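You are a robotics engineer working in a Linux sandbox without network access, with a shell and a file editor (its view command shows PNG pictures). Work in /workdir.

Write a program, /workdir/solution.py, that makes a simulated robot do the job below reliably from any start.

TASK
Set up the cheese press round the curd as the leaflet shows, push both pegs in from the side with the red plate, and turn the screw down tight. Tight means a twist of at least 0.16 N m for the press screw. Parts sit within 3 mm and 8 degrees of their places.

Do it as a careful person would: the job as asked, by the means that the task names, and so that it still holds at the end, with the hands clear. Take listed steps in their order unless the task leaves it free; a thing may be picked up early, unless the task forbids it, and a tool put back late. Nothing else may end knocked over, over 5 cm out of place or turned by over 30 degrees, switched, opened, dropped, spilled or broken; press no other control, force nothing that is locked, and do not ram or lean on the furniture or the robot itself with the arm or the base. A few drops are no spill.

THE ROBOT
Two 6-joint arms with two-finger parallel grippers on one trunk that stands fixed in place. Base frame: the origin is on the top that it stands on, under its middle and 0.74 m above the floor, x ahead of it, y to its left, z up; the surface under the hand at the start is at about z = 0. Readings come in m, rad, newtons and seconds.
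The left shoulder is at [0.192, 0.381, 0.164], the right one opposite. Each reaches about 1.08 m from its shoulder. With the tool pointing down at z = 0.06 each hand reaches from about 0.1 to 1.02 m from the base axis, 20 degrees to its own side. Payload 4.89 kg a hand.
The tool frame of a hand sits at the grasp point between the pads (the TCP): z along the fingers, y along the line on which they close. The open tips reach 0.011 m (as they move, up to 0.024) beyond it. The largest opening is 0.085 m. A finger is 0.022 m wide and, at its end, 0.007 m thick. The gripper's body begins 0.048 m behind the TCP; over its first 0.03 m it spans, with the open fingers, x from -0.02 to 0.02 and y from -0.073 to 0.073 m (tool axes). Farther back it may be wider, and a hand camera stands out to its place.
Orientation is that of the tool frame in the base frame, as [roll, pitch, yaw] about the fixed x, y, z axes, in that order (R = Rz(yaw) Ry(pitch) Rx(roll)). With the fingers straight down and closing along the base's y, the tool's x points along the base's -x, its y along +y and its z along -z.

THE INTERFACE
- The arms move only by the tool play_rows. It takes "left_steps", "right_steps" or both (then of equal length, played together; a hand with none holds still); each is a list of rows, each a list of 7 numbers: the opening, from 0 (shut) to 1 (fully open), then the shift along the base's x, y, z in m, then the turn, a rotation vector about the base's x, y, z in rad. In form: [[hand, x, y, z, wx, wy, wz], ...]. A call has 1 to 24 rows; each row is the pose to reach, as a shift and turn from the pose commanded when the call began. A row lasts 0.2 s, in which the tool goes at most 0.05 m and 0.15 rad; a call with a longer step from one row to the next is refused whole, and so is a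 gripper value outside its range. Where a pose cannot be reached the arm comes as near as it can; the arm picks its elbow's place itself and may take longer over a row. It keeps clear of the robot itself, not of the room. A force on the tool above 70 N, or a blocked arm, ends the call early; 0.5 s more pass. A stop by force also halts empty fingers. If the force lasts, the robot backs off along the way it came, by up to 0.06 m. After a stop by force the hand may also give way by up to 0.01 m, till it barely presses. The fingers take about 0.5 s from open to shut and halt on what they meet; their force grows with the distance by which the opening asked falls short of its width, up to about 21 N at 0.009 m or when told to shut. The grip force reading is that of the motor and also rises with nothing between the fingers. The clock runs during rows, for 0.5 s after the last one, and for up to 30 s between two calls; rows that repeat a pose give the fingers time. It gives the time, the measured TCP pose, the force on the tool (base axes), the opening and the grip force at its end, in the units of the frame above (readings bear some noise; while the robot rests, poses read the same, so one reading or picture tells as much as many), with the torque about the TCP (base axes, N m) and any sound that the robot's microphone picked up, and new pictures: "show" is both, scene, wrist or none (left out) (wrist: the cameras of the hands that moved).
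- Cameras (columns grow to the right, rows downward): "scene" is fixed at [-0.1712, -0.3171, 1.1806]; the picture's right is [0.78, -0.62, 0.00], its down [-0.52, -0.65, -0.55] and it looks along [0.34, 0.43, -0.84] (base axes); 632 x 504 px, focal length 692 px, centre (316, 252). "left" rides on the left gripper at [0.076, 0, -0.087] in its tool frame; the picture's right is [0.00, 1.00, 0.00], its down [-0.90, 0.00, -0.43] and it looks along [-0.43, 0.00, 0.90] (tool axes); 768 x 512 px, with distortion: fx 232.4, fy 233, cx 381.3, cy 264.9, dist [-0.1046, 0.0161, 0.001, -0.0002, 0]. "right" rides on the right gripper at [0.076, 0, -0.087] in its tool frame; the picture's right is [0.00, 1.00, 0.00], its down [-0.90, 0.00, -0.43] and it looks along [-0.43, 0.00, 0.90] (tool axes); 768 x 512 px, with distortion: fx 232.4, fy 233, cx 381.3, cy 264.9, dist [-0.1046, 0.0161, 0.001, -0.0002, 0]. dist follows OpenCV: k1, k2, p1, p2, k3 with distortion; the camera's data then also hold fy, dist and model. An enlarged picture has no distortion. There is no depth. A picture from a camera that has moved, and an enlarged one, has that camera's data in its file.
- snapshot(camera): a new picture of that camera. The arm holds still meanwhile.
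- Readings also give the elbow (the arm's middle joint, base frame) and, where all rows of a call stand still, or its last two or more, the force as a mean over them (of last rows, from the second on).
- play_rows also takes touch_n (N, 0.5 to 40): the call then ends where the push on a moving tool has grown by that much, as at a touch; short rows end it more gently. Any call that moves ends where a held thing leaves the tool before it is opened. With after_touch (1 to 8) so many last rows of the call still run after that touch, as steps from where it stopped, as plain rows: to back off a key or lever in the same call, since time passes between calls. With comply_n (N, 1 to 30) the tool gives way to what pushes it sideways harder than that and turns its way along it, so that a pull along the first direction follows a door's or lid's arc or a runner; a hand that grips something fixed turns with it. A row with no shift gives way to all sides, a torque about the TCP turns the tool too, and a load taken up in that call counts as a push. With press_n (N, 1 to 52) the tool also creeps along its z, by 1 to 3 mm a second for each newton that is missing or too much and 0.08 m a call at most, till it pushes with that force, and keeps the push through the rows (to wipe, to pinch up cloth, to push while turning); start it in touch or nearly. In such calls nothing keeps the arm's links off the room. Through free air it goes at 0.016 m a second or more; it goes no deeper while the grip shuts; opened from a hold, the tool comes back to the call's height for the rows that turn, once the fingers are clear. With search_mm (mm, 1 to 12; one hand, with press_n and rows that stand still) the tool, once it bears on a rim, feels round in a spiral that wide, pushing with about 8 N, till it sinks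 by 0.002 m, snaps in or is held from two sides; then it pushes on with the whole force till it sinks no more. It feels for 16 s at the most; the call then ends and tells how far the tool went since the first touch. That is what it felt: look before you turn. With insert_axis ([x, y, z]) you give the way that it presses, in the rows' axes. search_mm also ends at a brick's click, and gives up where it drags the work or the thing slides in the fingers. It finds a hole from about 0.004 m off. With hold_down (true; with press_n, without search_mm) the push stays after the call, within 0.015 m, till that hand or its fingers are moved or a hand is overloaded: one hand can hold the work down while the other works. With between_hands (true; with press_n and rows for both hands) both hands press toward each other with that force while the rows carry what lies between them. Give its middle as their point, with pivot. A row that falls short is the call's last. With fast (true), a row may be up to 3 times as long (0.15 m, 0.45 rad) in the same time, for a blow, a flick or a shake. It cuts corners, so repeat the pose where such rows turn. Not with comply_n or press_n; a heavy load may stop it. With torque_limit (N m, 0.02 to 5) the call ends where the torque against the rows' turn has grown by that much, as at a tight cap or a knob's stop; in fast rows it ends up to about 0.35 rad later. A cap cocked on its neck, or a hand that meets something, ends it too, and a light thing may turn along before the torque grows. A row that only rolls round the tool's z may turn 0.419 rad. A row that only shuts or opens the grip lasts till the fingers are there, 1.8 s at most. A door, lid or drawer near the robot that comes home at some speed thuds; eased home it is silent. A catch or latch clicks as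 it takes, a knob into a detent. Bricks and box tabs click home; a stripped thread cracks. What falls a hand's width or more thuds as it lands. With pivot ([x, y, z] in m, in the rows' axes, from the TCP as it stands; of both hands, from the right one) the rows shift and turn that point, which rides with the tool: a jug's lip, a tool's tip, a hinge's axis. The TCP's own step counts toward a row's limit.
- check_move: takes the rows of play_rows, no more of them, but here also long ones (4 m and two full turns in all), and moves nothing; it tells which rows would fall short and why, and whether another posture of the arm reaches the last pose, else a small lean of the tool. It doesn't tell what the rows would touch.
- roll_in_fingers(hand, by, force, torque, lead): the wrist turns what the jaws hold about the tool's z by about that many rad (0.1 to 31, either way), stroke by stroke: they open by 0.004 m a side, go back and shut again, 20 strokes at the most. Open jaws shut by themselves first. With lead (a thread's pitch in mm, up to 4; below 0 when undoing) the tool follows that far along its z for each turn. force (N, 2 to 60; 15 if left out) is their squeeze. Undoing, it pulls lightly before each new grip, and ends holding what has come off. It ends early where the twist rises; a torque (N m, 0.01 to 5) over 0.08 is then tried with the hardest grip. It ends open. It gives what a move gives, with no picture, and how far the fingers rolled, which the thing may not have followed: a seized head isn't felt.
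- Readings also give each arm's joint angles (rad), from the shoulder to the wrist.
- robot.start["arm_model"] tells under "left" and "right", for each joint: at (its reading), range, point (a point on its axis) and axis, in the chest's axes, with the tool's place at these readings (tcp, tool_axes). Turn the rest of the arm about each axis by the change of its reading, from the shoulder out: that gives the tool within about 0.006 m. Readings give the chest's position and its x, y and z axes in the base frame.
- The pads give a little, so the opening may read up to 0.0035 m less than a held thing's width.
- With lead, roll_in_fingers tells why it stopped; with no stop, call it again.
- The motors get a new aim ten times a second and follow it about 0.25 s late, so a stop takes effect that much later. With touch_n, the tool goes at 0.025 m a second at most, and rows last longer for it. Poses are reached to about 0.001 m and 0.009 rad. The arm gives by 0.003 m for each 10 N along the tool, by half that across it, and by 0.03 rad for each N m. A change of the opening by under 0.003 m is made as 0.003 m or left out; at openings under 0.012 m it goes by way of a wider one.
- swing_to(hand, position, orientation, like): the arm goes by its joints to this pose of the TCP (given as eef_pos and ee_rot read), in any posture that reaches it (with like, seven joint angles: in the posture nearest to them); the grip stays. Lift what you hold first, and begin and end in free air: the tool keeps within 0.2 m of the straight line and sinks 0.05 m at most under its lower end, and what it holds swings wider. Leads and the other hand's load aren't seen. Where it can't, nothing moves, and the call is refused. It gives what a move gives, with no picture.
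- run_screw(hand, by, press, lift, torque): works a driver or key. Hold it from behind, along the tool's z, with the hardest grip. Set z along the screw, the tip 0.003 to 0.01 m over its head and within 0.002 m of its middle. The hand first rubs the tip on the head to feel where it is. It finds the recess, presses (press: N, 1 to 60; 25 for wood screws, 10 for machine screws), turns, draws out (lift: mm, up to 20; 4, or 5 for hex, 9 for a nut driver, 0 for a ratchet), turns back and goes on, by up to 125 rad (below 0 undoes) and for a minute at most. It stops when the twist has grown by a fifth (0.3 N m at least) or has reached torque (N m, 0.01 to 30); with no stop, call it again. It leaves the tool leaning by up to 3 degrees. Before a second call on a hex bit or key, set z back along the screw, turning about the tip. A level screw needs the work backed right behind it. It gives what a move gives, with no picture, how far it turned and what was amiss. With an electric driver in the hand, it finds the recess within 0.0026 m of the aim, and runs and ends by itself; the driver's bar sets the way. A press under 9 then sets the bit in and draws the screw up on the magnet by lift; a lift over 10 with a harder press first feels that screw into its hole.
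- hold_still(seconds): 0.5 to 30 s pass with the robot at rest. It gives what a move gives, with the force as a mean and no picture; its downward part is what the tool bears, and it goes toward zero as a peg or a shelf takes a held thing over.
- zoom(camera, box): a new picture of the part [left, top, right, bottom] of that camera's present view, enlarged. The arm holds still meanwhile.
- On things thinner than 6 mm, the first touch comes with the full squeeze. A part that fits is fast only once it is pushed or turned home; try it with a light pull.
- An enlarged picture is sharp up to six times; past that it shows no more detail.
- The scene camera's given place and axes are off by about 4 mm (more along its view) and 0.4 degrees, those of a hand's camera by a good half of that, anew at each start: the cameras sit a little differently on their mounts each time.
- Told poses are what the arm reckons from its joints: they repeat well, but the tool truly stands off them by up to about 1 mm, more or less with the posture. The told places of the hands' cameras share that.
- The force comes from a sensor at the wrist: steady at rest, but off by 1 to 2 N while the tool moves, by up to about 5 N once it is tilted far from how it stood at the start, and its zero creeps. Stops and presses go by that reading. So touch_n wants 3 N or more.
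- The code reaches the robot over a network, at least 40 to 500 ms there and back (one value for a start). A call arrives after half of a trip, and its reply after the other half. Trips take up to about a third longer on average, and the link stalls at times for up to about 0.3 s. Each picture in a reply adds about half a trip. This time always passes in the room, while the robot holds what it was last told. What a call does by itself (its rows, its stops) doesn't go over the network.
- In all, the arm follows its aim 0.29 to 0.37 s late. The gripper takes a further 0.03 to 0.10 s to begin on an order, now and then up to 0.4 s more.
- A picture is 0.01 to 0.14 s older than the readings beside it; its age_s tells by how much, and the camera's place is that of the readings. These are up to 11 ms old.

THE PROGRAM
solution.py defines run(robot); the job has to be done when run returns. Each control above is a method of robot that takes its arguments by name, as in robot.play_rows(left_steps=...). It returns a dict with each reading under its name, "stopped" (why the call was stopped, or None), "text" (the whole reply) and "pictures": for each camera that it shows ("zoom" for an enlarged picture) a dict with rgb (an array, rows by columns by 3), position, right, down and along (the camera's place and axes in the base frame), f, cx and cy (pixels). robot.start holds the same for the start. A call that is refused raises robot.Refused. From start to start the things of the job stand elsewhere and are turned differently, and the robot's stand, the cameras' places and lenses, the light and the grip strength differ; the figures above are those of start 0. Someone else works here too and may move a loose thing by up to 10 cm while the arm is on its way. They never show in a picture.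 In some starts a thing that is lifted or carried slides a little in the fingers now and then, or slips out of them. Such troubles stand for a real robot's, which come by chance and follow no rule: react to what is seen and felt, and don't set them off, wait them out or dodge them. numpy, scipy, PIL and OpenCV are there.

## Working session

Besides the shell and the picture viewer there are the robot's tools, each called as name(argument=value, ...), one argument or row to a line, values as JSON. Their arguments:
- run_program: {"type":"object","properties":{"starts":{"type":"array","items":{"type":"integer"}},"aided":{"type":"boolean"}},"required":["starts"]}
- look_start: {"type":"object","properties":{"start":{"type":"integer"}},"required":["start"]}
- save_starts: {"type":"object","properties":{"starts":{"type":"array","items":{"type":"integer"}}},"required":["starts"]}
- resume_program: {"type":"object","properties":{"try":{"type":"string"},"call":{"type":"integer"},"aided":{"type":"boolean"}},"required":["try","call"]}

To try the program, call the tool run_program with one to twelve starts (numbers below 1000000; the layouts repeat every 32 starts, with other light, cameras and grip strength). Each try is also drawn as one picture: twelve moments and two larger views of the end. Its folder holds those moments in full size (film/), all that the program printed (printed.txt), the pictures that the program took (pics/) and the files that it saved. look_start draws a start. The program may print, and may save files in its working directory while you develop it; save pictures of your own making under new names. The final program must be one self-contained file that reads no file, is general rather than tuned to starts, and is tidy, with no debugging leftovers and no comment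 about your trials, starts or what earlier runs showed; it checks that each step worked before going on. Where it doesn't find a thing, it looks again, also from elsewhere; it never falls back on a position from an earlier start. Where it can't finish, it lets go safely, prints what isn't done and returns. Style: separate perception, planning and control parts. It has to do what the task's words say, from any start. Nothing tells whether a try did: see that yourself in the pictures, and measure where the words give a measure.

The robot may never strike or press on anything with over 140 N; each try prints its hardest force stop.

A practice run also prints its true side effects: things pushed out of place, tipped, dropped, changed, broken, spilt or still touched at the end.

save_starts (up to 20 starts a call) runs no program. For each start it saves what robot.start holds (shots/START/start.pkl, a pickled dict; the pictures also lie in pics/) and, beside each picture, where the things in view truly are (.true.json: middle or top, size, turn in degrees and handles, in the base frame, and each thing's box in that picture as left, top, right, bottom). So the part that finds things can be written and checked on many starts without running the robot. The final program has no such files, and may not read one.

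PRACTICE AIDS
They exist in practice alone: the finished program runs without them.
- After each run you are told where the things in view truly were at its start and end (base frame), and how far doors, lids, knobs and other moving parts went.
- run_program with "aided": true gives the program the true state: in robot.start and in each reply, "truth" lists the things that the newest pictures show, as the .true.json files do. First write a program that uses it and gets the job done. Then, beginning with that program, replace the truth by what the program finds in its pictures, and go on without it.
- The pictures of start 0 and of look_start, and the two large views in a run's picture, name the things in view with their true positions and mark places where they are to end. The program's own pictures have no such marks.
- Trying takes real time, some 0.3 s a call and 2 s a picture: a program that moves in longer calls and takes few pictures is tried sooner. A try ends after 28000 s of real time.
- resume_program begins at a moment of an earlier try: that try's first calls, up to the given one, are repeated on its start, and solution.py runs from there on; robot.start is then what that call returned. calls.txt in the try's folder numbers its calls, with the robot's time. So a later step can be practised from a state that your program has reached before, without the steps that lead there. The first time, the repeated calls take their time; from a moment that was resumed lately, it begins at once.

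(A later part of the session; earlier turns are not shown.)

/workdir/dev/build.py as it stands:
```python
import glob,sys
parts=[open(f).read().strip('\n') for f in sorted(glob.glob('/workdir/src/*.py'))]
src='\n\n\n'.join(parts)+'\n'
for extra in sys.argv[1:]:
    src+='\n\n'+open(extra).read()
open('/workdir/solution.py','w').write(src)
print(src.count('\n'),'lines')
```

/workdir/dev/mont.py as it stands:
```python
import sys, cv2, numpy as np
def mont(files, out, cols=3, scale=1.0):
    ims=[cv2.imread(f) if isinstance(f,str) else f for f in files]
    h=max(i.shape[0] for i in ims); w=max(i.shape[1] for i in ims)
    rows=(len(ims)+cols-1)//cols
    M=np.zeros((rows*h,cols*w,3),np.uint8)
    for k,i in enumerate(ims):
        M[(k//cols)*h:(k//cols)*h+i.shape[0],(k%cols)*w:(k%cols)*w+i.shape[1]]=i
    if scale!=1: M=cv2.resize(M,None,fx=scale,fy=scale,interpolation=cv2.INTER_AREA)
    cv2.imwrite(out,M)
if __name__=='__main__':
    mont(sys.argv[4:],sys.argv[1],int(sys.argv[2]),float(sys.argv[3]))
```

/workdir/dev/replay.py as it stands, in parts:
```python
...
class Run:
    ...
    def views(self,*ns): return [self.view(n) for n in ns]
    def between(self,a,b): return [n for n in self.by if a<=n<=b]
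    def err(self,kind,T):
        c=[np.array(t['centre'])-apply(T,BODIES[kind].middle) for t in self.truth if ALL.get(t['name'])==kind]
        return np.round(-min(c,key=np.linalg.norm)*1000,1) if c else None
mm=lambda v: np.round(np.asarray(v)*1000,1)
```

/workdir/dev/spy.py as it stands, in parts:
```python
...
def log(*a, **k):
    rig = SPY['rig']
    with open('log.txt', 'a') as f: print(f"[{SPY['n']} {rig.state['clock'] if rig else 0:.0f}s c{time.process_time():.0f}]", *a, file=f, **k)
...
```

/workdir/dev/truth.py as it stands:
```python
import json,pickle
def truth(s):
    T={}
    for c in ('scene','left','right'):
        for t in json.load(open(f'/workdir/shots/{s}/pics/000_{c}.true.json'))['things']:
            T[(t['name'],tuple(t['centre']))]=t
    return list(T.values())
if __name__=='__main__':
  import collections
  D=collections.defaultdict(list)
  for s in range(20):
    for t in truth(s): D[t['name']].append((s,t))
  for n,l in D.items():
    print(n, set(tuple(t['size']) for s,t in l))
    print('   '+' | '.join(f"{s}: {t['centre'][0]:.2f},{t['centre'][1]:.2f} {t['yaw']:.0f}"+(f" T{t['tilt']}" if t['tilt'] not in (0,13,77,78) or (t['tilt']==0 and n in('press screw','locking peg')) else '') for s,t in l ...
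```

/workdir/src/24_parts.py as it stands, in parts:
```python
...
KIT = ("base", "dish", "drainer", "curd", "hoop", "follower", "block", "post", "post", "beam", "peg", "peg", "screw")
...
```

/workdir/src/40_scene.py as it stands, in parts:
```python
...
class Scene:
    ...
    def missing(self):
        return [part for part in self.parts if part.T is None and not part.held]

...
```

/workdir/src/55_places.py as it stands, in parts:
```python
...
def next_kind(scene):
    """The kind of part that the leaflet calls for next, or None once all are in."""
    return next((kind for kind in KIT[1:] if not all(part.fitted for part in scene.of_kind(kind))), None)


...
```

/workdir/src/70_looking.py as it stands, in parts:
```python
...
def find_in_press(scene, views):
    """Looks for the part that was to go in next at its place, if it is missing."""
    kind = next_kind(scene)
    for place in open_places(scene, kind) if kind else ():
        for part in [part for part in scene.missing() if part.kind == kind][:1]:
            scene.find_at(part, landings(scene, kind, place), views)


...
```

```bash
cd /workdir; cat src/60_arm.py; cat dev/drop.py dev/spy.py dev/replay.py dev/sum.sh
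```

```text
# ======================================================================================
# Control: the arms
# ======================================================================================


class Trouble(Exception):
    """A step did not go as planned; `where` is the spot that wants a new look."""

    def __init__(self, what, where=None):
        super().__init__(what)
        self.where = where


class OutOfReach(Trouble):
    """The robot would not take an arm where it was asked to go."""


class Slipped(Trouble):
    """A part has left the hand."""


class Unfinished(Exception):
    """The job can't be brought to its end."""


class Arm:
    """One arm with its gripper and camera. `aim` is the pose that its last command leads to."""

    # Angles of the first joint that take the arm out of the other one's way, the best first.
    PARKING = (-1.0, -1.3, -0.7, -0.4, -0.1, 0.2, 0.6)
    PARKING_FAR_OUT = (-2.15, -1.9, -1.6, -1.3, 0.3, 0.6)

    def __init__(self, rig, name):
        self.rig, self.name = rig, name
        self.kinematics = Kinematics(rig.state["arm_model"][name], rig.state["chest position"])
        self.camera = Camera(rig.state["pictures"][name])
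        self.aim, self.opening = self.tool, FULL_GAP
        self.load, self.first_hold = None, None
        self.planned_parking, self.missed = None, []

    def reading(self, what):
        return np.array(self.rig.state[f"{self.name}_{what}"], float)

    @property
    def tool(self):
        return pose(Rotation.from_euler("xyz", self.reading("ee_rot")).as_matrix(), self.reading("eef_pos"))

    @property
    def joints(self):
        limits = self.kinematics.limits
        return np.clip(self.reading("joint angles")[Kinematics.JOINTS], limits[:, 0] + 1e-3, limits[:, 1] - 1e-3)

    @property
    def gap(self):
        return float(self.reading("finger_gap"))

    @property
    def empty(self):
        """Whether the fingers have shut on nothing or, left ajar for a soft thing, press on nothing."""
        return self.gap < 2 * MM or self.reading("grasp_force") < 0.45

    @property
    def other(self):
        return next(arm for arm in self.rig.arms if arm is not self)

    def capsules(self, q=None):
        """The links and the hand's bulk as capsules."""
        q = self.joints if q is None else q
        T = self.kinematics.forward(q)
        hand = [((0, 0, -0.15), (0, 0, -0.1), 0.043), ((0, -0.045, -0.07), (0, 0.045, -0.07), 0.03),
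                ((0, -0.04, -0.01), (0, 0.04, -0.01), 0.03), ((-0.04, 0, -0.1), (0.085, 0, -0.1), 0.028)]
        rods = arm_capsules(self.kinematics, q) + [(apply(T, a), apply(T, b), r) for a, b, r in hand]
        return [Capsule(*rod, OTHER_BERTH) for rod in rods]

    def mover(self, gap, load, ignore=()):
        """This arm in the scene, with the other one where it stands or is about to be parked."""
        return Mover(self.rig.scene, self.kinematics, gap, load, ignore, self.other.capsules(self.other.planned_parking))

    def play(self, poses, **options):
        """One call through these poses; gives why it stopped, or None."""
        rows = [[min(max(self.opening / FULL_GAP, 0.0), 1.0), *(T[:3, 3] - self.aim[:3, 3]), *rotvec_between(self.aim, T)]
                for T in poses]
        settles = len(poses) > 1 and poses[-1] is poses[-2] and distance(self.aim, poses[-1]) > 1.5 * MM
        stopped = self.rig.call("play_rows", **{f"{self.name}_steps": np.array(rows).tolist()}, **options)["stopped"]
        if not stopped and not close_to(self.tool, poses[-1], 0.012, 0.1):
            stopped = "fell short"
        self.aim = self.tool if stopped else blend(poses[-1], self.tool, 0.6 * settles)
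        return stopped

    def follow(self, legs, speed=1.0, **options):
        """Goes along legs of closely spaced poses, pausing at their ends; tells whether a touch ended it."""
        rows, last = [], self.aim
        for leg in legs:
            poses = [T for A, B in zip([last] + list(leg), leg) for T in line(A, B, 0.005 * speed, 0.02 * speed)]
            for T, after in zip(poses, poses[1:]):
                if (distance(last, after) > 0.044 * speed
                        or np.linalg.norm(rotvec_between(last, after)) > 0.135 * min(2 * speed, 1)):
                    rows.append(T)
                    last = T
            last = poses[-1]
            rows += [last, last]
        while rows:
            count = next(n for n in range(min(len(rows), 24), 0, -1)
                         if all(np.linalg.norm(rotvec_between(self.aim, T)) < 2.8 for T in rows[:n]))
            way, rows = [self.aim] + rows[:count], rows[count:]
            stopped = self.play(way[1:], **options)
            unsteady = stopped and "left the tool" in stopped
            if unsteady:
                self.grip(self.opening)
            if self.load and self.empty:
                raise self.lost()
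            if stopped and "as much as was asked" in stopped:
                return True
            if unsteady:
                raise Trouble(f"the {self.name} hand's grip was unsteady")
            if stopped:
                where = self.tool[:3, 3]
                self.retrace(way)
                if stopped == "fell short":
                    raise OutOfReach(f"the {self.name} arm could not go all the way")
                raise Trouble(f"the {self.name} arm was stopped: {stopped}", where)
        return False

    def retrace(self, way):
        """Goes a few centimetres back along a way on which the arm was stopped."""
        way = way[:1] + [T for A, B in zip(way, way[1:]) for T in line(A, B, 0.01, 0.05)]
        reached = int(np.argmin([distance(T, self.aim) + 0.1 * np.linalg.norm(rotvec_between(T, self.aim)) for T in way]))
        back = way[max(reached - 5, 0):reached + 1][::-1]
        self.play((line(self.aim, back[0], 0.02, 0.1) + back[1:])[:24])

    def go(self, T, speed=1.0, **options):
        return self.follow([[T]], speed, **options)

    def lost(self):
        """Notes that the load has left the hand."""
        thing, where = self.load.thing, apply(self.tool @ self.load.T, self.load.thing.body.middle)
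        thing.held, self.load = False, None
        return Slipped(f"the {thing.kind} slipped out of the {self.name} hand", where)

    def grip(self, opening):
        """Sets the opening and waits for the fingers; a soft thing that gives way may end a call early."""
        self.opening = opening
        for _ in range(3):
            if not self.play([self.aim] * 3):
                break

    def route_to(self, T):
        q, mover = self.kinematics.solve(T), self.mover(self.gap, self.load)
        return mover.route(self.joints, q) if mover.room(q)[0] > -2 * MM else None

    def travel(self, T, speed=1.0):
        """Goes to a pose by a free route; tells whether it got there."""
        legs = self.route_to(T)
        if legs is not None:
            legs = [list(self.kinematics.chain(leg)["tool"][1:]) for leg in legs] or [[T]]
            with suppress(OutOfReach):
                self.follow(legs[:-1] + [legs[-1][:-1] + [T]], speed)
                return True
        return False

    def move_to(self, T, speed=1.0):
        if not self.travel(T, speed):
            raise OutOfReach(f"the {self.name} arm found no free route")

    @contextmanager
    def heading_for(self, T):
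        """If within this the arm does not get where it should, the pose is noted as one to avoid."""
        try:
            yield
        except OutOfReach:
            self.missed.append(T)
            raise

    def withdraw(self):
        """Backs the hand out of a tight spot, the way that gains most room without touching anything."""
        ways = [Z, -self.aim[:3, 2]] + ([(self.aim @ self.load.T)[:3, 2]] if self.load and self.load.thing.kind == "peg" else [])
        lines = slide(np.array([self.aim] * len(ways)), np.array(ways), np.linspace(0, STANDOFF, 11))
        rooms = self.mover(self.gap, self.load).room(self.kinematics.solve(lines.reshape(-1, 4, 4))).reshape(len(ways), -1)
        merit = np.where(np.cumprod(rooms > min(rooms[0, 0], 0) - 2.5 * MM, 1), np.minimum(rooms, 0.02), -1.0)
        merit += 0.05 * np.minimum(rooms.min(1, keepdims=True), 0)
        way, step = np.unravel_index(np.argmax(merit), merit.shape)
        if step:
            with suppress(OutOfReach):
                self.go(lines[way, step], 0.12, touch_n=10)

    def raised_at(self, pans):
        """A raised posture at the first of these pans to which the arm can swing, or None: a standing post may bar its shoulder."""
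        mover = Mover(self.rig.scene, self.kinematics, self.gap, self.load)
        for pan, (far, high) in itertools.product(pans, ((0.33, 0.42), (0.2, 0.45))):
            q = self.kinematics.from_polar(np.array([[pan, far, high, 0, 0, 0]]))[0]
            if mover.room(q)[0] > SCANT and mover.route(self.joints, q, (SCANT,), thorough=False) is not None:
                return q
        return None

    def can_face(self, spot):
        x, y, _ = (spot - self.kinematics.base) * self.kinematics.mirror
        return self.raised_at([np.arctan2(y, x) - 0.2]) is not None

    def parking(self, pans=PARKING):
        """The best posture out of the way that this arm can get to."""
        q = self.raised_at(pans)
        return self.joints if q is None else q

    def park(self, q=None):
        """Makes way for the other arm; tells whether it could."""
        q = self.parking() if q is None else q
        return np.abs(q - self.joints).max() < 0.03 or self.travel(self.kinematics.forward(q))

    def view(self, picture):
        screens = [(capsule, np.eye(4)) for capsule in self.rig.scene.stand]
        for arm in self.rig.arms:
            capsules = arm.capsules()
            screens += [(capsule, np.eye(4)) for capsule in (capsules[:4] if arm is self else capsules[:8] + capsules[10:])]
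            screens.append((gripper_body(round(arm.gap / MM)), arm.tool))
        return View(picture, self.camera, self.tool @ CAMERA_MOUNT, {arm.name: arm.tool for arm in self.rig.arms}, screens)

    def look(self, points=None, margin=0.008):
        """A view from the hand's camera: enlarged round the points, or else of all that lies clear of the fingers."""
        if points is not None:
            points = np.vstack([points + s * margin * axis for axis in np.eye(3) for s in (-1, 1)])
            points = apply(inverse(self.tool @ CAMERA_MOUNT), points)
        picture = self.rig.robot.zoom(camera=self.name, box=self.camera.box_round(points))["pictures"]["zoom"]
        if points is None:
            self.camera.learn_table(picture["rgb"])
        return self.view(picture)


class Rig:
    """The robot: its latest readings, both arms and the scene before it."""

    def __init__(self, robot):
        self.robot, self.state = robot, dict(robot.start)
        self.arms = [Arm(self, name) for name in ("left", "right")]
        self.scene = Scene([arm.kinematics.base for arm in self.arms])

    @property
    def ready_arms(self):
        """The arms whose cameras are calibrated, if there are any."""
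        return [arm for arm in self.arms if arm.camera.calibrated] or self.arms

    def call(self, control, **arguments):
        try:
            reply = getattr(self.robot, control)(**arguments)
        except self.robot.Refused as refusal:
            raise Trouble(f"a move was refused: {refusal}") from refusal
        self.state.update(reply)
        return reply

    @contextmanager
    def arms_parked(self, pans):
        """Within this, each arm is planned as if the other one had made way."""
        for arm, q in [(arm, arm.parking(pans)) for arm in self.arms]:
            arm.planned_parking = q
        try:
            yield
        finally:
            for arm in self.arms:
                arm.planned_parking = None
# ---- development only: lets parts go in mid-carry, to practise the recovery (build after dev/spy.py)
import random
DROP = dict(left=None, done=Counter(), chance=globals().get('CHANCE', 0.55), kinds=globals().get('DROP_KINDS', KIT))
def _arm_drop(r, x, arm, o):
    if o in (0, CURD_GAP) and not arm.load and not SPY.get('wind'):
        DROP['left'] = random.randint(8, 55) if random.random() < DROP['chance'] else None
hook(Arm, 'grip', after=_arm_drop)
_play = Arm.play
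def _dropping(arm, poses, **options):
    kind = arm.load and arm.load.thing.kind
    if not kind or options or DROP['left'] is None or DROP['done'][kind] >= KIT.count(kind) or kind not in DROP['kinds'] or poses[0] is poses[-1]:
        return _play(arm, poses, **options)
    if DROP['left'] >= len(poses):
        DROP['left'] -= len(poses)
        return _play(arm, poses, **options)
    k, DROP['left'] = DROP['left'], None
    DROP['done'][kind] += 1
    poses = list(poses[:k + 3]); poses += [poses[-1]] * (k + 3 - len(poses)); poses = poses[:24]
    rows = [[min(max((arm.opening if i < min(k, 22) else arm.gap + 0.009) / FULL_GAP, 0.0), 1.0), *(T[:3, 3] - arm.aim[:3, 3]), *rotvec_between(arm.aim, T)] for i, T in enumerate(poses)]
    arm.rig.call('play_rows', **{f'{arm.name}_steps': np.array(rows).tolist()})
    arm.aim = arm.tool
    log('  STOP (made) drop of', kind, 'at', np.round(apply(arm.tool @ arm.load.T, arm.load.thing.body.middle), 3))
    return 'the held thing left the tool'
Arm.play = _dropping
def _truth_after(r, x, rig, spot):
    for t in SPY['truth']:
        kind = ALL.get(t['name'])
        if kind in KIT:
            near = min([np.linalg.norm(p.middle - t['centre']) for p in rig.scene.of_kind(kind) if p.T is not None] + [9])
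            if near > 0.005: log('  STOP (off)', kind, t['centre'], 'tilt', t.get('tilt'), f'{near*1000:.0f} mm')
hook(G, 'look_again', after=_truth_after)
# ---- development logging (never part of the final program)
import pickle, sys, time, traceback
exec(open('/workdir/dev/devkit.py').read())
SPY = dict(n=0, truth=[], rig=None, looks=[], quiet=0)
RESUME = globals().get('RESUME')
def log(*a, **k):
    rig = SPY['rig']
    with open('log.txt', 'a') as f: print(f"[{SPY['n']} {rig.state['clock'] if rig else 0:.0f}s c{time.process_time():.0f}]", *a, file=f, **k)
class Counted:
    def __init__(self, robot): self.__dict__.update(robot=robot, Refused=robot.Refused, start=robot.start)
    def __getattr__(self, name):
        f = getattr(self.robot, name)
        def g(**kw):
            SPY['n'] += 1; r = f(**kw)
            if r.get('truth'): SPY['truth'] = r['truth']
            if r.get('stopped') and 'as much as' not in r['stopped']: log('  STOP', name, r['stopped'][:150])
            if name == 'play_rows' and 'short' in r['text']: log('  TEXT', r['text'][max(r['text'].index('short') - 30, 0):][:130].replace('\n', ' '))
            for k in r:
                if 'sound' in k or 'heard' in k: log('  SOUND', r[k])
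            return r
        return g
def snap(rig):
    S = rig.scene; things = S.parts + S.bystanders
    return dict(state={k: v for k, v in rig.state.items() if k not in ('pictures', 'truth')}, edge=S.left_edge,
                things=[(t.T, t.held, t.fitted, t.side) for t in things],
                arms=[dict(cal=a.camera.calibrated, corr=a.camera.correction, aim=a.aim, opening=a.opening, table=np.median(np.vstack(a.camera.samples), 0),
                           load=a.load and (things.index(a.load.thing), a.load.T)) for a in rig.arms])
def restore(rig, ck):
    S = rig.scene; things = S.parts + S.bystanders; S.left_edge = ck['edge']
    for t, v in zip(things, ck['things']): t.T, t.held, t.fitted, t.side = v
    for a, c in zip(rig.arms, ck['arms']):
        a.camera.correction = c['corr']; a.camera.calibrated = c.get('cal', True); a.aim = c['aim']; a.opening = c['opening']; a.camera.samples = [np.tile(c['table'], (50000, 1))]
        a.load = c['load'] and Load(things[c['load'][0]], c['load'][1])
    if ck.get('heights') is not None: S.set_clutter(ck["heights"], [])
def err(kind, T):
    c = [np.array(t['centre']) - apply(T, BODIES[kind].middle) for t in SPY['truth'] if ALL.get(t['name']) == kind]
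    return 'e' + str(np.round(-min(c, key=np.linalg.norm) * 1000, 1)) if c else ''
def hook(owner, name, before=None, after=None):
    f = owner[name] if isinstance(owner, dict) else getattr(owner, name)
    def g(*a, **k):
        x = before(*a, **k) if before else None
        r = f(*a, **k)
        if after: after(r, x, *a, **k)
        return r
    owner.__setitem__(name, g) if isinstance(owner, dict) else setattr(owner, name, g)
G = globals(); mm = lambda v: np.round(np.asarray(v) * 1000, 1)
def _look(v, x, arm, *a, **k):
    if a and a[0] is not None and not SPY['quiet'] and v.shows(v.project(a[0])).mean() < 0.95: log(f'    look covers {v.shows(v.project(a[0])).mean():.2f} f{v.lens[0,0]:.0f}')
    SPY['looks'].append(dict(n=SPY['n'], arm=arm.name, lens=v.lens, truth=SPY['truth'], **snap(arm.rig)))
    with open('looks.pkl', 'ab') as f: pickle.dump(SPY['looks'][-1], f)
hook(Arm, 'look', after=_look)
def _refit(r, T0, S, t, views, *a, **k):
    if not SPY['quiet'] or r < 0.7: log(f'    refit {t.kind} {r:.2f} v{len(views)} d{mm(t.middle - apply(T0, t.body.middle))} r{mm(np.linalg.norm(rotvec_between(T0, t.T))):.0f}', err(t.kind, t.T))
hook(Scene, 'refit', lambda S, t, *a, **k: t.T, _refit)
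def _held(r, x, kind, T, tool, *a):
    T = T[0]; m = BODIES[kind].middle; log(f'    held {kind} {r.score:.2f} d{mm((apply(r.T, m) - apply(T, m)) @ tool[:3, :3])} r{np.round(rotvec_between(T, r.T) @ tool[:3, :3] * 1000)}', err(kind, r.T))
hook(G, 'fit_held', after=_held)
def _found(r, x, *a, **k):
    if r or not SPY['quiet']: log('    found', *[f'{s.kind} {s.score:.2f} {np.round(apply(s.T, BODIES[s.kind].middle)[:2], 2)}' for s in r], sep=' | ')
hook(G, 'find_things', after=_found)
def quiet(d): SPY['quiet'] += d
for name in ('explore', 'look_again'): hook(G, name, lambda *a: quiet(1), lambda *a: quiet(-1))
for name in ('look_again', 'search_table', 'set_aside', 'push_home', 'tighten'):
    hook(G, name, lambda *a, name=name: log('--', name, np.round(a[1], 3) if name == 'look_again' else ''))
for name in ('relocate', 'relocate_press'): hook(Scene, name, after=lambda r, x, *a, name=name, **k: log('   ', name, r))
hook(Scene, 'calibrate', after=lambda r, x, S, cam, name, views: log('  calibrate', name, r, len(views), mm(cam.correction[:3, 3]), mm(rotvec_between(np.eye(4), cam.correction))))
hook(G, 'red_plate_seen', after=lambda r, x, *a: log(f'  red {r:.2f}'))
hook(G, 'plan_step', after=lambda P, x, rig, kind, failed: log('==', kind, P and f'{P.thing.kind} {P.arm.name} cost {P.cost:.2f} g{P.grasp.cost:.2f} w{P.grasp.width*1000:.0f}/{P.grasp.gap*1000:.0f} tilt {np.degrees(np.arccos(-P.tool[2,2].clip(-1,1))):.0f} side {P.place.side} at {np.round(P.thing.middle,3)} park {P.parking[0]:.1f}'))
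def _go(r, x, arm, T, *a, **k):
    if 'touch_n' in k and (r or k['touch_n'] < 10): log(f"    go touch {k['touch_n']} -> {r} off{mm(arm.tool[:3, 3] - T[:3, 3])} F{arm.reading('force')} gap {arm.gap*1000:.1f}")
hook(Arm, 'go', after=_go)
hook(Arm, 'grip', after=lambda r, x, arm, o: o in (0, CURD_GAP) and log(f"    grip gap {arm.gap*1000:.1f} f{arm.reading('grasp_force')}"))
hook(Arm, 'play', after=lambda r, x, arm, poses, **k: (r == 'fell short' and log('  SHORT', mm(arm.tool[:3, 3] - poses[-1][:3, 3]), np.round(arm.joints, 2)),
     SPY.get('wind') and (r or abs(arm.reading('moment')[2]) > 0.07) and log(f"    wind q{arm.joints[5]:.2f} m{arm.reading('moment')[2]:.2f} gap {arm.gap*1000:.1f}")))
hook(G, 'wind', lambda *a: SPY.update(wind=1), lambda *a: SPY.update(wind=0))
hook(G, 'push_in', after=lambda r, x, arm, place, *a: log('  pushed', arm.load.thing.kind, mm(misfit(arm.load.thing.kind, arm.tool @ arm.load.T, place))))
def _seat(S, part): return [mm(misfit(part.kind, part.T, p)) for p in open_places(S, part.kind)]
hook(G, 'seat', _seat, lambda r, x, S, part: min(abs(m[0]) + m[1] for m in x) < 30 and log('  seat', part.kind, r, min(x, key=lambda m: m[1])))
hook(G, 'check_peg', after=lambda r, x, arm, peg: log('  peg gap', mm(peg_gap(arm.rig.scene, peg))))
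hook(G, 'check_screw', after=lambda r, x, arm, s: log('  screw gap', mm(screw_gap(arm.rig.scene)), err('screw', s.T)))
hook(Job, 'note', lambda job, t: (SPY.update(quiet=0), log('TROUBLE', t), 'worked out' in str(t) and log(traceback.format_exc())))
def _ck(job):
    if job.explored and not any(a.load for a in job.rig.arms):
        pickle.dump(dict(snap(job.rig), heights=job.scene.heights, doubtful=job.doubtful, tight=job.tight), open(f"ck{SPY['n']:04d}.pkl", 'wb'))
hook(Job, 'recover', _ck)
_run, _explore, _Job = run, explore, Job
def run(robot):
    r = Counted(robot)
    if RESUME:
        ck = pickle.load(open(f'/workdir/runs/{RESUME[0]}/ck{RESUME[1]:04d}.pkl', 'rb')); SPY['n'] = RESUME[1]
        r.start = {**ck['state'], **robot.start, 'pictures': pickle.load(open('/workdir/shots/0/start.pkl', 'rb'))['pictures']}
    def job_of(rig):
        SPY['rig'] = rig; job = _Job(rig)
        if RESUME: restore(rig, ck); job.doubtful, job.tight, job.explored = ck['doubtful'], ck['tight'], True
        return job
    G['Job'] = job_of
    _run(r); log('END')
# load a spied run: R=Run('024_start7'); R.at(n) -> (rig, view) for the look made at call n
exec(open('/workdir/dev/offline.py').read())
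import glob, json
class Run:
    def __init__(self,name):
        self.dir='/workdir/runs/'+name; self.looks=[]
        with open(self.dir+'/looks.pkl','rb') as f:
            while True:
                try: self.looks.append(pickle.load(f))
                except EOFError: break
        pics=sorted(glob.glob(self.dir+'/pics/*_zoom.png'),key=lambda p:int(os.path.basename(p).split('_')[0]))[2*(int(name[:3])<29):]
        for l,p in zip(self.looks,pics): l['pic']=p
        self.by={l['n']:l for l in self.looks}
        s=int(name.split('start')[1].split('_')[0]); self.rig=Rig(FakeRobot(s if s<20 else 0)); self.cks=sorted(glob.glob(self.dir+'/ck*.pkl'))
    def restore(self,ck):
        rig=self.rig; S=rig.scene; things=S.parts+S.bystanders; S.left_edge=ck['edge']; rig.state.update(ck['state'])
        for t,v in zip(things,ck['things']): t.T,t.held,t.fitted,t.side=v
        for a,c in zip(rig.arms,ck['arms']):
            a.camera.correction=c['corr']; a.camera.calibrated=c.get('cal',True); a.aim=c['aim']; a.opening=c['opening']; a.camera.samples=[np.tile(c['table'],(5,1))]
            a.load=c['load'] and Load(things[c['load'][0]],c['load'][1])
        if ck.get('heights') is not None: S.set_clutter(ck["heights"], [])
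        return rig
    def ck(self,n): return self.restore(pickle.load(open(f'{self.dir}/ck{n:04d}.pkl','rb')))
    def view(self,n):
        l=self.by[n]; self.restore(l); self.arm=arm=next(a for a in self.rig.arms if a.name==l['arm']); K=l['lens']
        self.truth=l['truth']
        v=arm.view(dict(rgb=cv2.imread(l['pic'])[...,::-1],f=K[0,0],cx=K[0,2]+0.5,cy=K[1,2]+0.5)); v.tints; return v
    def views(self,*ns): return [self.view(n) for n in ns]
    def between(self,a,b): return [n for n in self.by if a<=n<=b]
    def err(self,kind,T):
        c=[np.array(t['centre'])-apply(T,BODIES[kind].middle) for t in self.truth if ALL.get(t['name'])==kind]
        return np.round(-min(c,key=np.linalg.norm)*1000,1) if c else None
mm=lambda v: np.round(np.asarray(v)*1000,1)
#!/bin/bash
# summary of a batch: dev/sum.sh 029
for d in /workdir/runs/$1_start*; do
  echo "## $(basename $d): $(tail -1 $d/log.txt | cut -c1-40) :: $(tail -1 $d/printed.txt | cut -c1-90)"
  grep -a "TROUBLE\|STOP\|SHORT\|SOUND\|search_table\|set_aside\|side None\|Traceback" $d/log.txt | grep -av "torque\|twist" | cut -c1-${2:-130}
done
```

```bash
cd /workdir; python dev/build.py; cat dev/offline.py; dev/sum.sh 039 110 | head -120
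```

```text
2990 lines
import sys,pickle,collections,time,types,os; sys.path.insert(0,'/workdir/dev')
from load import load; load(globals())
exec(open('/workdir/dev/devkit.py').read())
from mont import mont
from truth import truth as truth_of
class FakeRobot:
    class Refused(Exception): pass
    def __init__(self,s): self.start=pickle.load(open(f'/workdir/shots/{s}/start.pkl','rb'))
    def zoom(self,camera,box): return dict(pictures=dict(zoom=dict(rgb=self.start['pictures'][camera]['rgb'],f=194.6,cx=381.15,cy=265.4)))
def rig_of(s):
    rig=Rig(FakeRobot(s)); S=rig.scene
    if os.path.exists(f'/workdir/viz/found{s}.pkl'):
        for kind,T,sc in pickle.load(open(f'/workdir/viz/found{s}.pkl','rb'))[0]:
            next(t for t in S.parts+S.bystanders if t.kind==kind and t.T is None).T=T
    fill_from_truth(S,truth_of(s)); return rig
## 039_start64: [345 828s c288] END :: not done: the block is not fitted; the post is not fitted; the post is not fitted; the bea
[211 464s c96]   STOP (made) drop of block at [0.362 0.312 0.131]
[212 467s c96] TROUBLE the block slipped out of the right hand
[228 516s c106] -- search_table 
[286 644s c175]   STOP (off) block [0.361, 0.31, 0.115] tilt 0 9000 mm
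[286 644s c175] -- search_table 
## 039_start66: [689 1493s c353] END :: the press is set up, pegged and tight
[305 537s c106]   SOUND thud
[305 540s c106]   STOP (made) drop of peg at [0.397 0.1   0.183]
[306 541s c106] TROUBLE the peg slipped out of the right hand
[319 580s c115] -- search_table 
[377 680s c160]   STOP (off) peg [0.518, 0.102, 0.029] tilt 125 494 mm
[410 766s c205] == peg peg left cost 9.26 g2.80 w8/26 tilt 16 side None at [-0.039 -0.42   0.099] park -1.0
[417 821s c211] TROUBLE the peg is not where it was seen
[429 853s c220] -- search_table 
[458 896s c242]   STOP (off) peg [0.518, 0.102, 0.029] tilt 125 11 mm
[458 896s c267] == peg peg left cost 8.69 g2.79 w8/26 tilt 45 side None at [0.507 0.101 0.03 ] park -1.0
[462 931s c268] TROUBLE the peg is not where it was seen
[476 969s c307] == peg peg left cost 13.62 g3.29 w8/15 tilt 18 side None at [0.516 0.102 0.029] park -1.0
## 039_start67: [294 769s c340] END :: not done: the curd is not fitted; the hoop is not fitted; the follower is not fitted; the 
[137 335s c78]   SOUND thud
[137 339s c78]   STOP (made) drop of curd at [0.363 0.305 0.1  ]
[138 341s c78] TROUBLE the left hand's grip was unsteady
[151 359s c88] TROUBLE the curd can't be brought to its place as it is held
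[152 364s c88] -- set_aside 
[168 407s c93]   STOP (off) curd [0.357, 0.311, 0.063] tilt 0 653 mm
[173 432s c103] TROUBLE the curd is not where it was seen
[177 451s c106] -- search_table 
[235 579s c222]   STOP (off) curd [0.357, 0.311, 0.063] tilt 0 9000 mm
[235 579s c222] -- search_table 
## 039_start71: [591 1282s c206] END :: the press is set up, pegged and tight
[105 253s c88]   SOUND thud
[105 255s c88]   STOP (made) drop of drainer at [0.253 0.172 0.107]
[106 257s c88] TROUBLE the drainer slipped out of the left hand
[330 656s c147]   STOP play_rows stopped in row 4 (right hand): the held thing left the tool; the commanded po
[331 659s c147] TROUBLE the peg slipped out of the right hand
## 039_start75: [290 655s c362] END :: not done: the hoop is not fitted; the follower is not fitted; the block is not fitted; the
[159 337s c112]   STOP (made) drop of hoop at [0.379 0.006 0.131]
[160 339s c112] TROUBLE the hoop slipped out of the left hand
[173 373s c124] -- search_table 
[231 488s c224]   STOP (off) hoop [0.379, 0.005, 0.071] tilt 0 9000 mm
[231 488s c224] -- search_table 
## 039_start78: [663 1626s c237] END :: the press is set up, pegged and tight
[110 280s c79]   SOUND thud
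[110 283s c79]   STOP (made) drop of drainer at [0.343 0.481 0.109]
[111 285s c79] TROUBLE the drainer slipped out of the left hand
[304 675s c122]   SOUND thud
[304 680s c122]   STOP (made) drop of beam at [0.195 0.102 0.303]
[305 682s c122] TROUBLE the beam slipped out of the right hand
[377 846s c148]   STOP (made) drop of peg at [0.268 0.31  0.202]
[378 848s c148] TROUBLE the peg slipped out of the left hand
[424 955s c165]   SOUND thud
[424 962s c165]   STOP (made) drop of screw at [0.313 0.215 0.264]
[425 964s c165] TROUBLE the screw slipped out of the left hand
[438 1003s c181] -- search_table 
[495 1140s c205] TROUBLE the screw does not seem to sit right
```

```bash
cd /workdir; cat src/34_finder.py
```

```text
# ======================================================================================
# Perception: finding things on the table
# ======================================================================================

Sighting = namedtuple("Sighting", "kind T score support", defaults=(0.0, 0.0))

# A sighting with a score over SURE needs no second thought; one under DOUBTFUL is not believed.
SURE, DOUBTFUL = 0.75, 0.5


def silhouette(view, sighting, grow=2):
    """A mask of the pixels that a thing covers, grown a little."""
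    mask = np.zeros(view.size[::-1], np.float32)
    for solid in BODIES[sighting.kind].solids:
        pixels = view.project(apply(sighting.T, solid.hull))
        pixels = np.round(pixels[pixels[:, 0] > -1e4]).astype(np.int32)
        if solid.colour and len(pixels):
            cv2.fillConvexPoly(mask, cv2.convexHull(pixels), 1)
    return cv2.dilate(mask, np.ones((2 * grow + 1, 2 * grow + 1)))


def unexplained(view, known):
    """A mask of the pixels that show neither the robot nor a known thing in its own colours."""
    mask = view.unscreened.copy()
    for sighting in known:
        covered = silhouette(view, sighting) > 0
        colours = {solid.colour for solid in BODIES[sighting.kind].solids if solid.colour}
        mask[covered] *= 0 if "paper" in colours else 1 - np.max([likeness(view.tints[covered], c) for c in colours], 0)
    return mask


class Layers:
    """Level slices of the space over a part of the table, coloured as the unmasked parts of views show them."""

    def __init__(self, views, masks, low, high, cell=3 * MM):
        self.views, self.masks, self.low, self.cell = views, masks, np.asarray(low, float), cell
        self.shape = tuple(np.round((high - self.low) / cell).astype(int))
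        self.forget()

    def forget(self):
        """Drops the coloured slices made so far, which take much memory."""
        self.pictures, self.sheets = {None: self.masks}, {}

    def summed(self, pictures, z):
        """One picture for each view, laid on the level z and added up."""
        cells = np.array([[0, self.cell, self.low[0]], [self.cell, 0, self.low[1]], [0, 0, z], [0, 0, 1]])
        return sum(cv2.warpPerspective(picture, view.lens @ inverse(view.pose)[:3] @ cells, self.shape[::-1],
                                       flags=cv2.INTER_LINEAR | cv2.WARP_INVERSE_MAP)
                   for view, picture in zip(self.views, pictures))

    def sheet(self, colour, level):
        """For each cell of a level: the share of the views that show this colour there (None: their number)."""
        if colour not in self.pictures:
            self.pictures[colour] = [mask * likeness(view.tints, colour) for view, mask in zip(self.views, self.masks)]
        if (colour, level) not in self.sheets:
            total = self.summed(self.pictures[colour], level * self.cell)
            self.sheets[colour, level] = (total / (self.sheet(None, level) + 0.2) if colour else total).astype(np.float16)
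        return self.sheets[colour, level]

    @cached_property
    def table(self):
        """A mask of the cells well within the table: the floor beyond its edges has the colour of the kit's wood."""
        bare = np.argwhere(ndimage.binary_opening(self.sheet("table", 0) > 0.5, np.ones((4, 4))))
        mask = np.zeros(self.shape, np.uint8)
        if len(bare):
            cv2.fillConvexPoly(mask, cv2.convexHull(bare[:, ::-1].astype(np.int32)), 1)
        return ndimage.binary_erosion(mask, iterations=round(0.015 / self.cell), border_value=1)

    def match(self, template, cells, yaw):
        """How well a template fits with its middle over each of the cells."""
        points, colours, weights = template
        steps = np.round(apply(turn(Z, yaw), points) / self.cell).astype(int)
        score = np.zeros(len(cells[0]), np.float32)
        for (i, j, level), colour, weight in zip(steps, colours, weights):
            flat = (cells[0] + i) * self.shape[1] + cells[1] + j
            score += np.float32(weight) * self.sheet(colour, level).take(flat, mode="clip")
        return score


def template_of(kind, rest):
    """Points that should show the thing's colours (weights over 0) and points beside it that should not."""
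    points, normals, colours = (a[skin_of(kind)[2].astype(bool)] for a in skin_of(kind))
    reach = np.clip(BODIES[kind].radius / 8, 6 * MM, 0.02)
    points, normals = apply(rest, points), normals @ rest[:3, :3].T
    inside, beside = points - MM * normals, points + reach * unit(normals * [1, 1, 0])
    clear = cKDTree(points[:, :2]).query(beside[:, :2])[0] > 0.7 * reach
    groups = [(inside, np.flatnonzero(normals[:, 2] > -0.45), 1.0), (beside, np.flatnonzero(clear), -0.7)]
    rng = np.random.default_rng(0)
    groups = [(p, rng.permutation(chosen)[:60], weight) for p, chosen, weight in groups]
    return (np.vstack([p[chosen] for p, chosen, _ in groups]), np.concatenate([colours[chosen] for _, chosen, _ in groups]),
            np.concatenate([np.full(len(chosen), weight / max(len(chosen), 1)) for _, chosen, weight in groups]))


def candidates(layers, kind, rest, count):
    """Rough sightings: the poses of this way of resting that go best with the colours."""
    body, template = BODIES[kind], template_of(kind, rest)
    points, colours, weights = template
    k = np.argmin(np.hypot(points[:, 0], points[:, 1]) + (weights < 0) + (colours != Counter(colours).most_common(1)[0][0]))
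    spread_by = int(np.hypot(*points[k, :2]) / layers.cell) + 1
    likely = ndimage.maximum_filter(layers.sheet(colours[k], round(points[k, 2] / layers.cell)) > 0.4, 2 * spread_by + 3)
    stride = max(1, int(body.radius / 0.06))
    cells = tuple(stride * c for c in np.nonzero((likely & layers.table)[::stride, ::stride]))
    if not len(cells[0]):
        return []
    upright = abs(rest[2, 2]) > 0.99
    span = 2 * np.pi / (FOLDS.get(kind, np.inf) if upright else 1)
    width = np.hypot(points[:, 0], points[:, 1]).max()
    yaws = np.linspace(0, span, max(1, int(span * width / (2.2 * stride * layers.cell))), endpoint=False)
    scores = np.array([layers.match(template, cells, yaw) for yaw in yaws])
    places = np.column_stack(cells) * layers.cell + layers.low
    found = []
    while len(found) < count and scores.max() > 0.3:
        a, c = np.unravel_index(np.argmax(scores), scores.shape)
        found.append(Sighting(kind, shift(*places[c], 0) @ turn(Z, yaws[a]) @ rest, scores[a, c]))
        alike = np.abs(wrap(yaws - yaws[a])) < (4 if upright and kind != "rest" else 2.2)
        scores[np.ix_(alike, np.linalg.norm(places - places[c], axis=1) < 0.7 * width + 0.01)] = 0
    return found


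def resting_guess(kind, T, spread=0.01, give=1.0):
    """A guess that a thing is about here and rests as it does now; `give` loosens its height and lean."""
    if not leans(kind, T):
        T = levelled(kind, T)
    if abs(lowest_point(kind, T)) < 3 * MM:
        T = shift(-lowest_point(kind, T) * Z) @ T
    body, axis = BODIES[kind], T[:3, 2]
    middle = apply(T, body.middle)
    if abs(axis[2]) > 0.9:
        spin = 1e-4 if kind not in FOLDS and kind != "screw" else 0.2
        lean = 1e-5 if kind == "base" else 0.004 * give
        return Guess(body, T, [spread, spread, 0.7 * MM * give, lean, lean, spin], shift(*middle[:2], lowest_point(kind, T)))
    roll = 0.3 if kind == "screw" else 0.004 * give
    return Guess(body, T, [0.7 * MM * give, spread, spread, 0.2, 0.008 * give, roll], frame(middle, axis, Z))


def nearest_views(views, kind, T, scenery, count=5):
    """The views that show a thing best."""
    points = apply(T, skin_of(kind)[0][::len(skin_of(kind)[0]) // 12])

    def merit(view):
        pixels = view.project(points)
        shown = view.shows(pixels, 5) & (np.linalg.norm(points - view.eye, axis=1) < 0.8)
        shown[shown] = view.unscreened[tuple(pixels[shown].astype(int).T[::-1])] > 0
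        shown[shown] = ~hidden(points[shown], view.eye, scenery)
        return shown.mean() ** 2 * view.lens[0, 0] / np.linalg.norm(view.eye - points.mean(0)) * (shown.mean() > 0.3)

    merits = np.array([merit(view) for view in views])
    return [views[i] for i in np.argsort(-merits)[:count] if merits[i] > 0]


def judge(kind, guess, views, scenery, spans):
    """Fits a guess to the views; the score tells how well the thing's edges and colours then agree."""
    if not views:
        return Sighting(kind, guess.T)
    fit_edges([guess], views, scenery, spans)
    return Sighting(kind, guess.T, guess.support * colour_match(kind, guess.T, views, scenery) ** 0.5, guess.support)


def settle(kind, T, views, scenery, spread=0.01, give=1.0):
    """Fits a resting thing to the views, from a pose that is off by about `spread`."""
    spans = (7 * MM, 3 * MM, 1.5 * MM) if spread > 5 * MM else (2 * spread + MM, 2 * MM, MM)
    return judge(kind, resting_guess(kind, T, spread, give), views, scenery, spans)


def best_of(sightings):
    return max(sightings, key=lambda sighting: sighting.score)


def unless_bettered(sighting, others, margin=0.02):
    """A sighting, or the best of the others if that is clearly better."""
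    return best_of([sighting] + [other for other in others if other.score > sighting.score + margin])


def track(kind, T, views, scenery, spread, give=1.0):
    """Fits a resting thing that most likely is still where it was."""
    stayed = judge(kind, resting_guess(kind, T, spread, give), views, scenery, (1.5 * MM, MM))
    return unless_bettered(stayed, [settle(kind, T, views, scenery, spread, give)])


def fit_held(kind, poses, tool, gap, views, scenery):
    """Fits a held part from the poses it has had, first that in which it was taken; it may have slid or swung since."""
    pads = tool @ shift(0, 0, 0.01)
    doubt = np.array([2 * MM, 0.5 * MM, MM, 0.008, 0.04, 0.02])
    squeeze = tool @ np.diag([1, max((gap + PAD_GIVE) / CURD_WIDTH, 0.8) if kind == "curd" else 1, 1, 1]) @ inverse(tool)

    def fit(start, loose=1.0, spans=(4 * MM, 2 * MM, MM)):
        sighting = judge(kind, Guess(BODIES[kind], squeeze @ start, loose * doubt, pads), views, scenery, spans)
        P = inverse(squeeze) @ sighting.T
        return sighting._replace(T=frame(P[:3, 3], P[:3, 2], P[:3, 0]))

    def merit(sighting):
        """A screw that has swung by a turn or two of its thread looks much the same, so it is believed to only on clear evidence."""
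        return sighting.score - 15 * min(distance(sighting.T, poses[0]), 6 * MM) * (kind == "screw")

    found = [fit(T) for T in poses]
    if kind == "screw":
        found += [fit(T @ tipped(degrees, Z), spans=spans) for T in poses for degrees in (0, 15, 30, 45)
                  for spans in ((1.5 * MM, MM), (3 * MM, 1.5 * MM, MM))]
    best = max(found, key=merit)
    if best.score < SURE:
        slides = [shift(MM * np.array(v)) for v in ((0, 0, 0), (0, 0, 6), (0, 0, 13), (7, 0, 0), (-7, 0, 0))]
        swings = [turn(Y, angle) for angle in (0.07, -0.07, 0.16, -0.16, 0.3, -0.3)]
        others = [best_of(fit(pads @ slip @ inverse(pads) @ T, 3.0, (7 * MM, 3 * MM)) for slip in slides + swings) for T in poses]
        best = unless_bettered(best, [fit(other.T) for other in others], 0.05)
    return best


def polish(sighting, views, scenery):
    """The best fit among a sighting and the poses that look much like it, propped-up ones included."""
    kind, best = sighting.kind, sighting
    views = nearest_views(views, kind, sighting.T, scenery)
    turns = {"post": (90, 45, 135) if sighting.T[2, 2] > 0.9 else (90,), "screw": (20, 40)}.get(kind, ())
    for degrees in turns:
        T = sighting.T @ tipped(degrees, Z)
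        best = best_of([best, settle(kind, T, views, scenery)])
    propped = settle(kind, best.T, views, scenery, give=12)
    if propped.score > best.score + 0.06 and lowest_point(kind, propped.T) > -3 * MM:
        best = propped
    return best


def red_plate_seen(T, views, scenery):
    """In how many views the base's red plate shows where this pose has it; a part of it counts in proportion."""
    plate = apply(T, list(itertools.product(np.linspace(-0.035, 0.035, 8), [-0.0686], [0.011, 0.018, 0.025])))
    red = 0.0
    for view in views:
        pixels = view.project(plate)
        shown = view.shows(pixels) & (unit(plate - view.eye) @ T[:3, 1] > 0.1)
        shown[shown] = ~hidden(plate[shown], view.eye, scenery + view.screens)
        columns, rows = np.round(pixels[shown]).astype(int).T
        red += likeness(view.tints[rows, columns], "red").sum() / len(plate)
    return red


def overlap(a, b):
    """How much two sighted things would stand in each other, from 0 to 1."""
    def share(p, q):
        points = apply(inverse(q.T) @ p.T, skin_of(p.kind)[0] - MM * skin_of(p.kind)[1])
        return np.mean(BODIES[q.kind].depth(points, MM) < 0)

    return max(share(a, b), share(b, a))


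def find_things(views, wanted, known, low, high, least, propped=None):
    """Looks for things of the wanted kinds within a rectangle: flat on the table, or else in poses that `propped` accepts."""
    missing, found, fitted = Counter(wanted), [], []
    layers = Layers(views, [unexplained(view, known) for view in views], low, high)
    scenery = [(BODIES[sighting.kind], sighting.T) for sighting in known]
    for kind, count in missing.items():
        rough = [sighting for rest in (perches_of(kind) if propped else rests_of(kind))
                 for sighting in candidates(layers, kind, rest, count + 1)]
        rough = (s for s in sorted(rough, key=lambda s: -s.score) if not any(overlap(s, other) > 0.3 for other in known))
        for _, T, *_ in itertools.islice(rough, 16):
            fitted.append(settle(kind, T, nearest_views(views, kind, T, scenery, 4), scenery, give=30 if propped else 1))
        layers.forget()
    for sighting in sorted(fitted, key=lambda sighting: -sighting.score):
        if missing[sighting.kind] and sighting.score > least - 0.2 and all(overlap(sighting, o) < 0.1 for o in known + found):
            sighting = polish(sighting, views, scenery + [(BODIES[other.kind], other.T) for other in found])
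            if sighting.score > least and (not propped or propped(sighting)):
                found.append(sighting)
                missing[sighting.kind] -= 1
    return found


def map_table(views, known, low, high, cell):
    """Where the table ends on the left, and over each cell the height of whatever unknown thing stands there."""
    masks = [view.unscreened * np.maximum(likeness(view.tints, "table"),
                                          1 - np.max([silhouette(view, sighting, 3) for sighting in known], 0)) for view in views]
    layers = Layers(views, masks, low, high, cell)
    seen, bare = layers.sheet(None, 0) > 0.9, layers.sheet("table", 0) > 0.5
    edge = np.flatnonzero(bare.sum(0) > 0.3 * seen.sum(0) + 10).max()
    heights = np.zeros(layers.shape)
    for level in range(1, int(0.28 / cell)):
        count, table = layers.sheet(None, level).astype(float), layers.sheet("table", level)
        filled = table * (count + 0.2) < np.maximum(0.5, 0.12 * count)
        if level == 1:
            standing = ndimage.binary_opening(filled & (count > 1.5), np.ones((2, 2)))
            standing[:, edge - 2:] = standing[:int((-0.05 - low[0]) / cell)] = False
            near = ndimage.binary_dilation(standing, iterations=2)
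        standing &= filled
        heights[standing | (near & filled & (count > 2.5) & (level * cell < 0.09))] = (level + 0.5) * cell
    return low[1] + edge * cell, heights + 0.005 * (heights > 0)
```

```bash
cd /workdir; cat > /tmp/t1.py <<'E'
exec(open('/workdir/dev/replay.py').read())
for name,a,b in (('039_start64',212,228),('039_start75',160,173),('039_start67',173,177),('039_start67',152,168),('039_start71',106,125),('039_start78',111,130),('039_start78',305,322),('039_start78',425,438),('039_start66',306,319),('039_start71',331,345)):
    R=Run(name); ns=R.between(a,b)
    if not ns: continue
    vs=R.views(*ns); S=R.rig.scene
    kind=next_kind(S)
    for p in S.parts:
        if p.kind==kind and not p.fitted and (p.held or KIT.count(kind)==1): p.T=None; p.held=False
    t=time.time(); miss=S.missing()
    _settle=settle; sc=[]
    def settle(*a,**k):
        s=_settle(*a,**k); sc.append(s.score); return s
    find_in_press(S,vs); settle=_settle
    print(name,ns,kind,[(p.kind,None if p.T is None else R.err(p.kind,p.T)) for p in miss],len(sc),np.round(sorted(sc)[-3:],2),f'{time.time()-t:.1f}s')
E
python /tmp/t1.py
```

```text
039_start64 [218, 220, 224, 228] block [('block', array([0.1, 0.3, 0.1]))] 88 [0.89 0.89 0.89] 18.6s
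039_start75 [163, 165, 169, 173] hoop [('hoop', array([0.1, 0. , 0.2]))] 84 [0.65 0.65 0.65] 23.5s
039_start67 [173, 176] curd [('curd', None)] 0 [] 2.2s
039_start67 [160, 164, 166, 168] curd [('curd', None)] 0 [] 2.3s
039_start71 [109, 111, 115, 119, 122, 124] drainer [('drainer', None)] 38 [0. 0. 0.] 9.6s
039_start78 [113, 115, 118, 121, 124, 126] drainer [('drainer', None)] 38 [0. 0. 0.] 9.3s
039_start78 [307, 309, 311, 313, 317, 319] beam [('beam', None)] 43 [0.29 0.29 0.29] 6.9s
039_start78 [428, 430, 434, 438] screw [('screw', None)] 92 [0.15 0.15 0.15] 23.5s
039_start66 [310, 312, 316, 319] peg [('peg', None)] 12 [0.04 0.05 0.05] 2.5s
039_start71 [335, 337, 340, 343, 345] peg [] 0 [] 0.0s
```

```bash
cd /workdir; cat > /tmp/t2.py <<'E'
exec(open('/workdir/dev/replay.py').read())
import re
names=sys.argv[1:]
for name in names:
    R=Run(name); L=open(R.dir+'/log.txt',errors='ignore').read().splitlines()
    marks=[(int(l[1:].split()[0]),l) for l in L if l.startswith('[') and ('-- look_again' in l or '==' in l or 'search_table' in l or 'END' in l or 'tighten' in l or 'push_home' in l)]
    for (a,l),(b,_) in zip(marks,marks[1:]):
        if 'look_again' not in l and 'search_table' not in l: continue
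        ns=R.between(a+1,b)[:16]
        if len(ns)<2: continue
        vs=R.views(*ns); S=R.rig.scene; kind=next_kind(S)
        if not kind or kind in('post','peg','screw','beam'): continue
        for p in S.parts:
            if p.kind==kind and not p.fitted: p.T=None; p.held=False
        t=time.time(); miss=[p for p in S.missing() if p.kind==kind]
        _settle=settle; sc=[]
        def settle(*a,**k):
            s=_settle(*a,**k); sc.append(s.score); return s
        find_in_press(S,vs); settle=_settle
        tr=[t_ for t_ in R.truth if ALL.get(t_['name'])==kind]
        print(name,l[:40],len(ns),kind,[(None if p.T is None else R.err(p.kind,p.T)) for p in miss],len(sc),np.round(sorted(sc)[-2:],2),f'{time.time()-t:.0f}s','truth-base',tr and mm(np.array(tr[0]['centre'])-S.base.T[:3,3]),flush=True)
E
(python /tmp/t2.py 039_start67 039_start75 039_start64 $(cd runs; ls -d 038_*) > /tmp/o1.txt 2>&1 &  python /tmp/t2.py $(cd runs; ls -d 035_* 036_*) > /tmp/o2.txt 2>&1; wait); cat /tmp/o1.txt /tmp/o2.txt | cut -c1-170
```

```text
039_start67 [158 382s c88] -- look_again [0.26  0.64 4 curd [None] 0 [] 3s truth-base [-5.3  5.6 63.6]
039_start67 [177 451s c106] -- search_table  16 curd [array([0.5, 0.1, 0.5])] 81 [0.77 0.77] 19s truth-base [-5.   4.9 62.4]
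039_start67 [235 579s c222] -- search_table  16 curd [array([-0. , -0.5, -0.3])] 81 [0.76 0.77] 19s truth-base [-5.   5.2 62.5]
039_start75 [160 339s c112] -- look_again [0.379 0.0 4 hoop [array([0.1, 0. , 0.2])] 84 [0.65 0.65] 25s truth-base [ 0.5 -0.6 70.6]
039_start75 [173 373s c124] -- search_table  16 hoop [array([-0. , -0.2, -0. ])] 84 [0.6 0.6] 25s truth-base [ 0.5 -0.4 70.4]
039_start75 [231 488s c224] -- search_table  16 hoop [array([ 0.3, -0.4, -0.4])] 84 [0.6 0.6] 25s truth-base [ 0.7 -0.3 70.4]
039_start64 [214 473s c96] -- look_again [0.363 0.31 4 block [array([0.1, 0.3, 0.1])] 88 [0.89 0.89] 20s truth-base [  1.2  -0.3 114.9]
039_start64 [228 516s c106] -- search_table  16 block [array([0.6, 0.6, 0.1])] 88 [0.86 0.86] 22s truth-base [5.000e-01 1.000e-01 1.142e+02]
039_start64 [286 644s c175] -- search_table  16 block [array([0.7, 0.6, 0.7])] 88 [0.86 0.86] 21s truth-base [ 0.000e+00 -1.000e-01  1.134e+02]
038_start32 [92 214s c99] -- look_again [0.289 0.48  3 dish [None] 38 [0.03 0.03] 12s truth-base [-102.7  204.4   12.2]
038_start48 [84 230s c88] -- look_again [0.268 0.23  4 dish [None] 38 [0.05 0.05] 19s truth-base [-79.4 201.7  11.4]
038_start48 [105 300s c109] -- look_again [0.258 0.2 4 dish [None] 38 [0.04 0.04] 16s truth-base [-77.7 203.2  11.7]
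035_start15 [144 359s c94] -- look_again [ 0.338 -0. 4 curd [array([0.5, 0.3, 0.2])] 81 [0.75 0.76] 18s truth-base [ 1.2 -1.2 62.9]
035_start17 [148 321s c82] -- look_again [ 0.363 -0. 4 curd [array([ 0.5, -0.2,  0.9])] 81 [0.82 0.82] 18s truth-base [ 0.8 -2.4 62.5]
035_start6 [129 324s c132] -- look_again [0.339 0.0 4 curd [array([ 0.2, -0.2,  0. ])] 81 [0.8 0.8] 19s truth-base [-0.2 -0.7 62.8]
```

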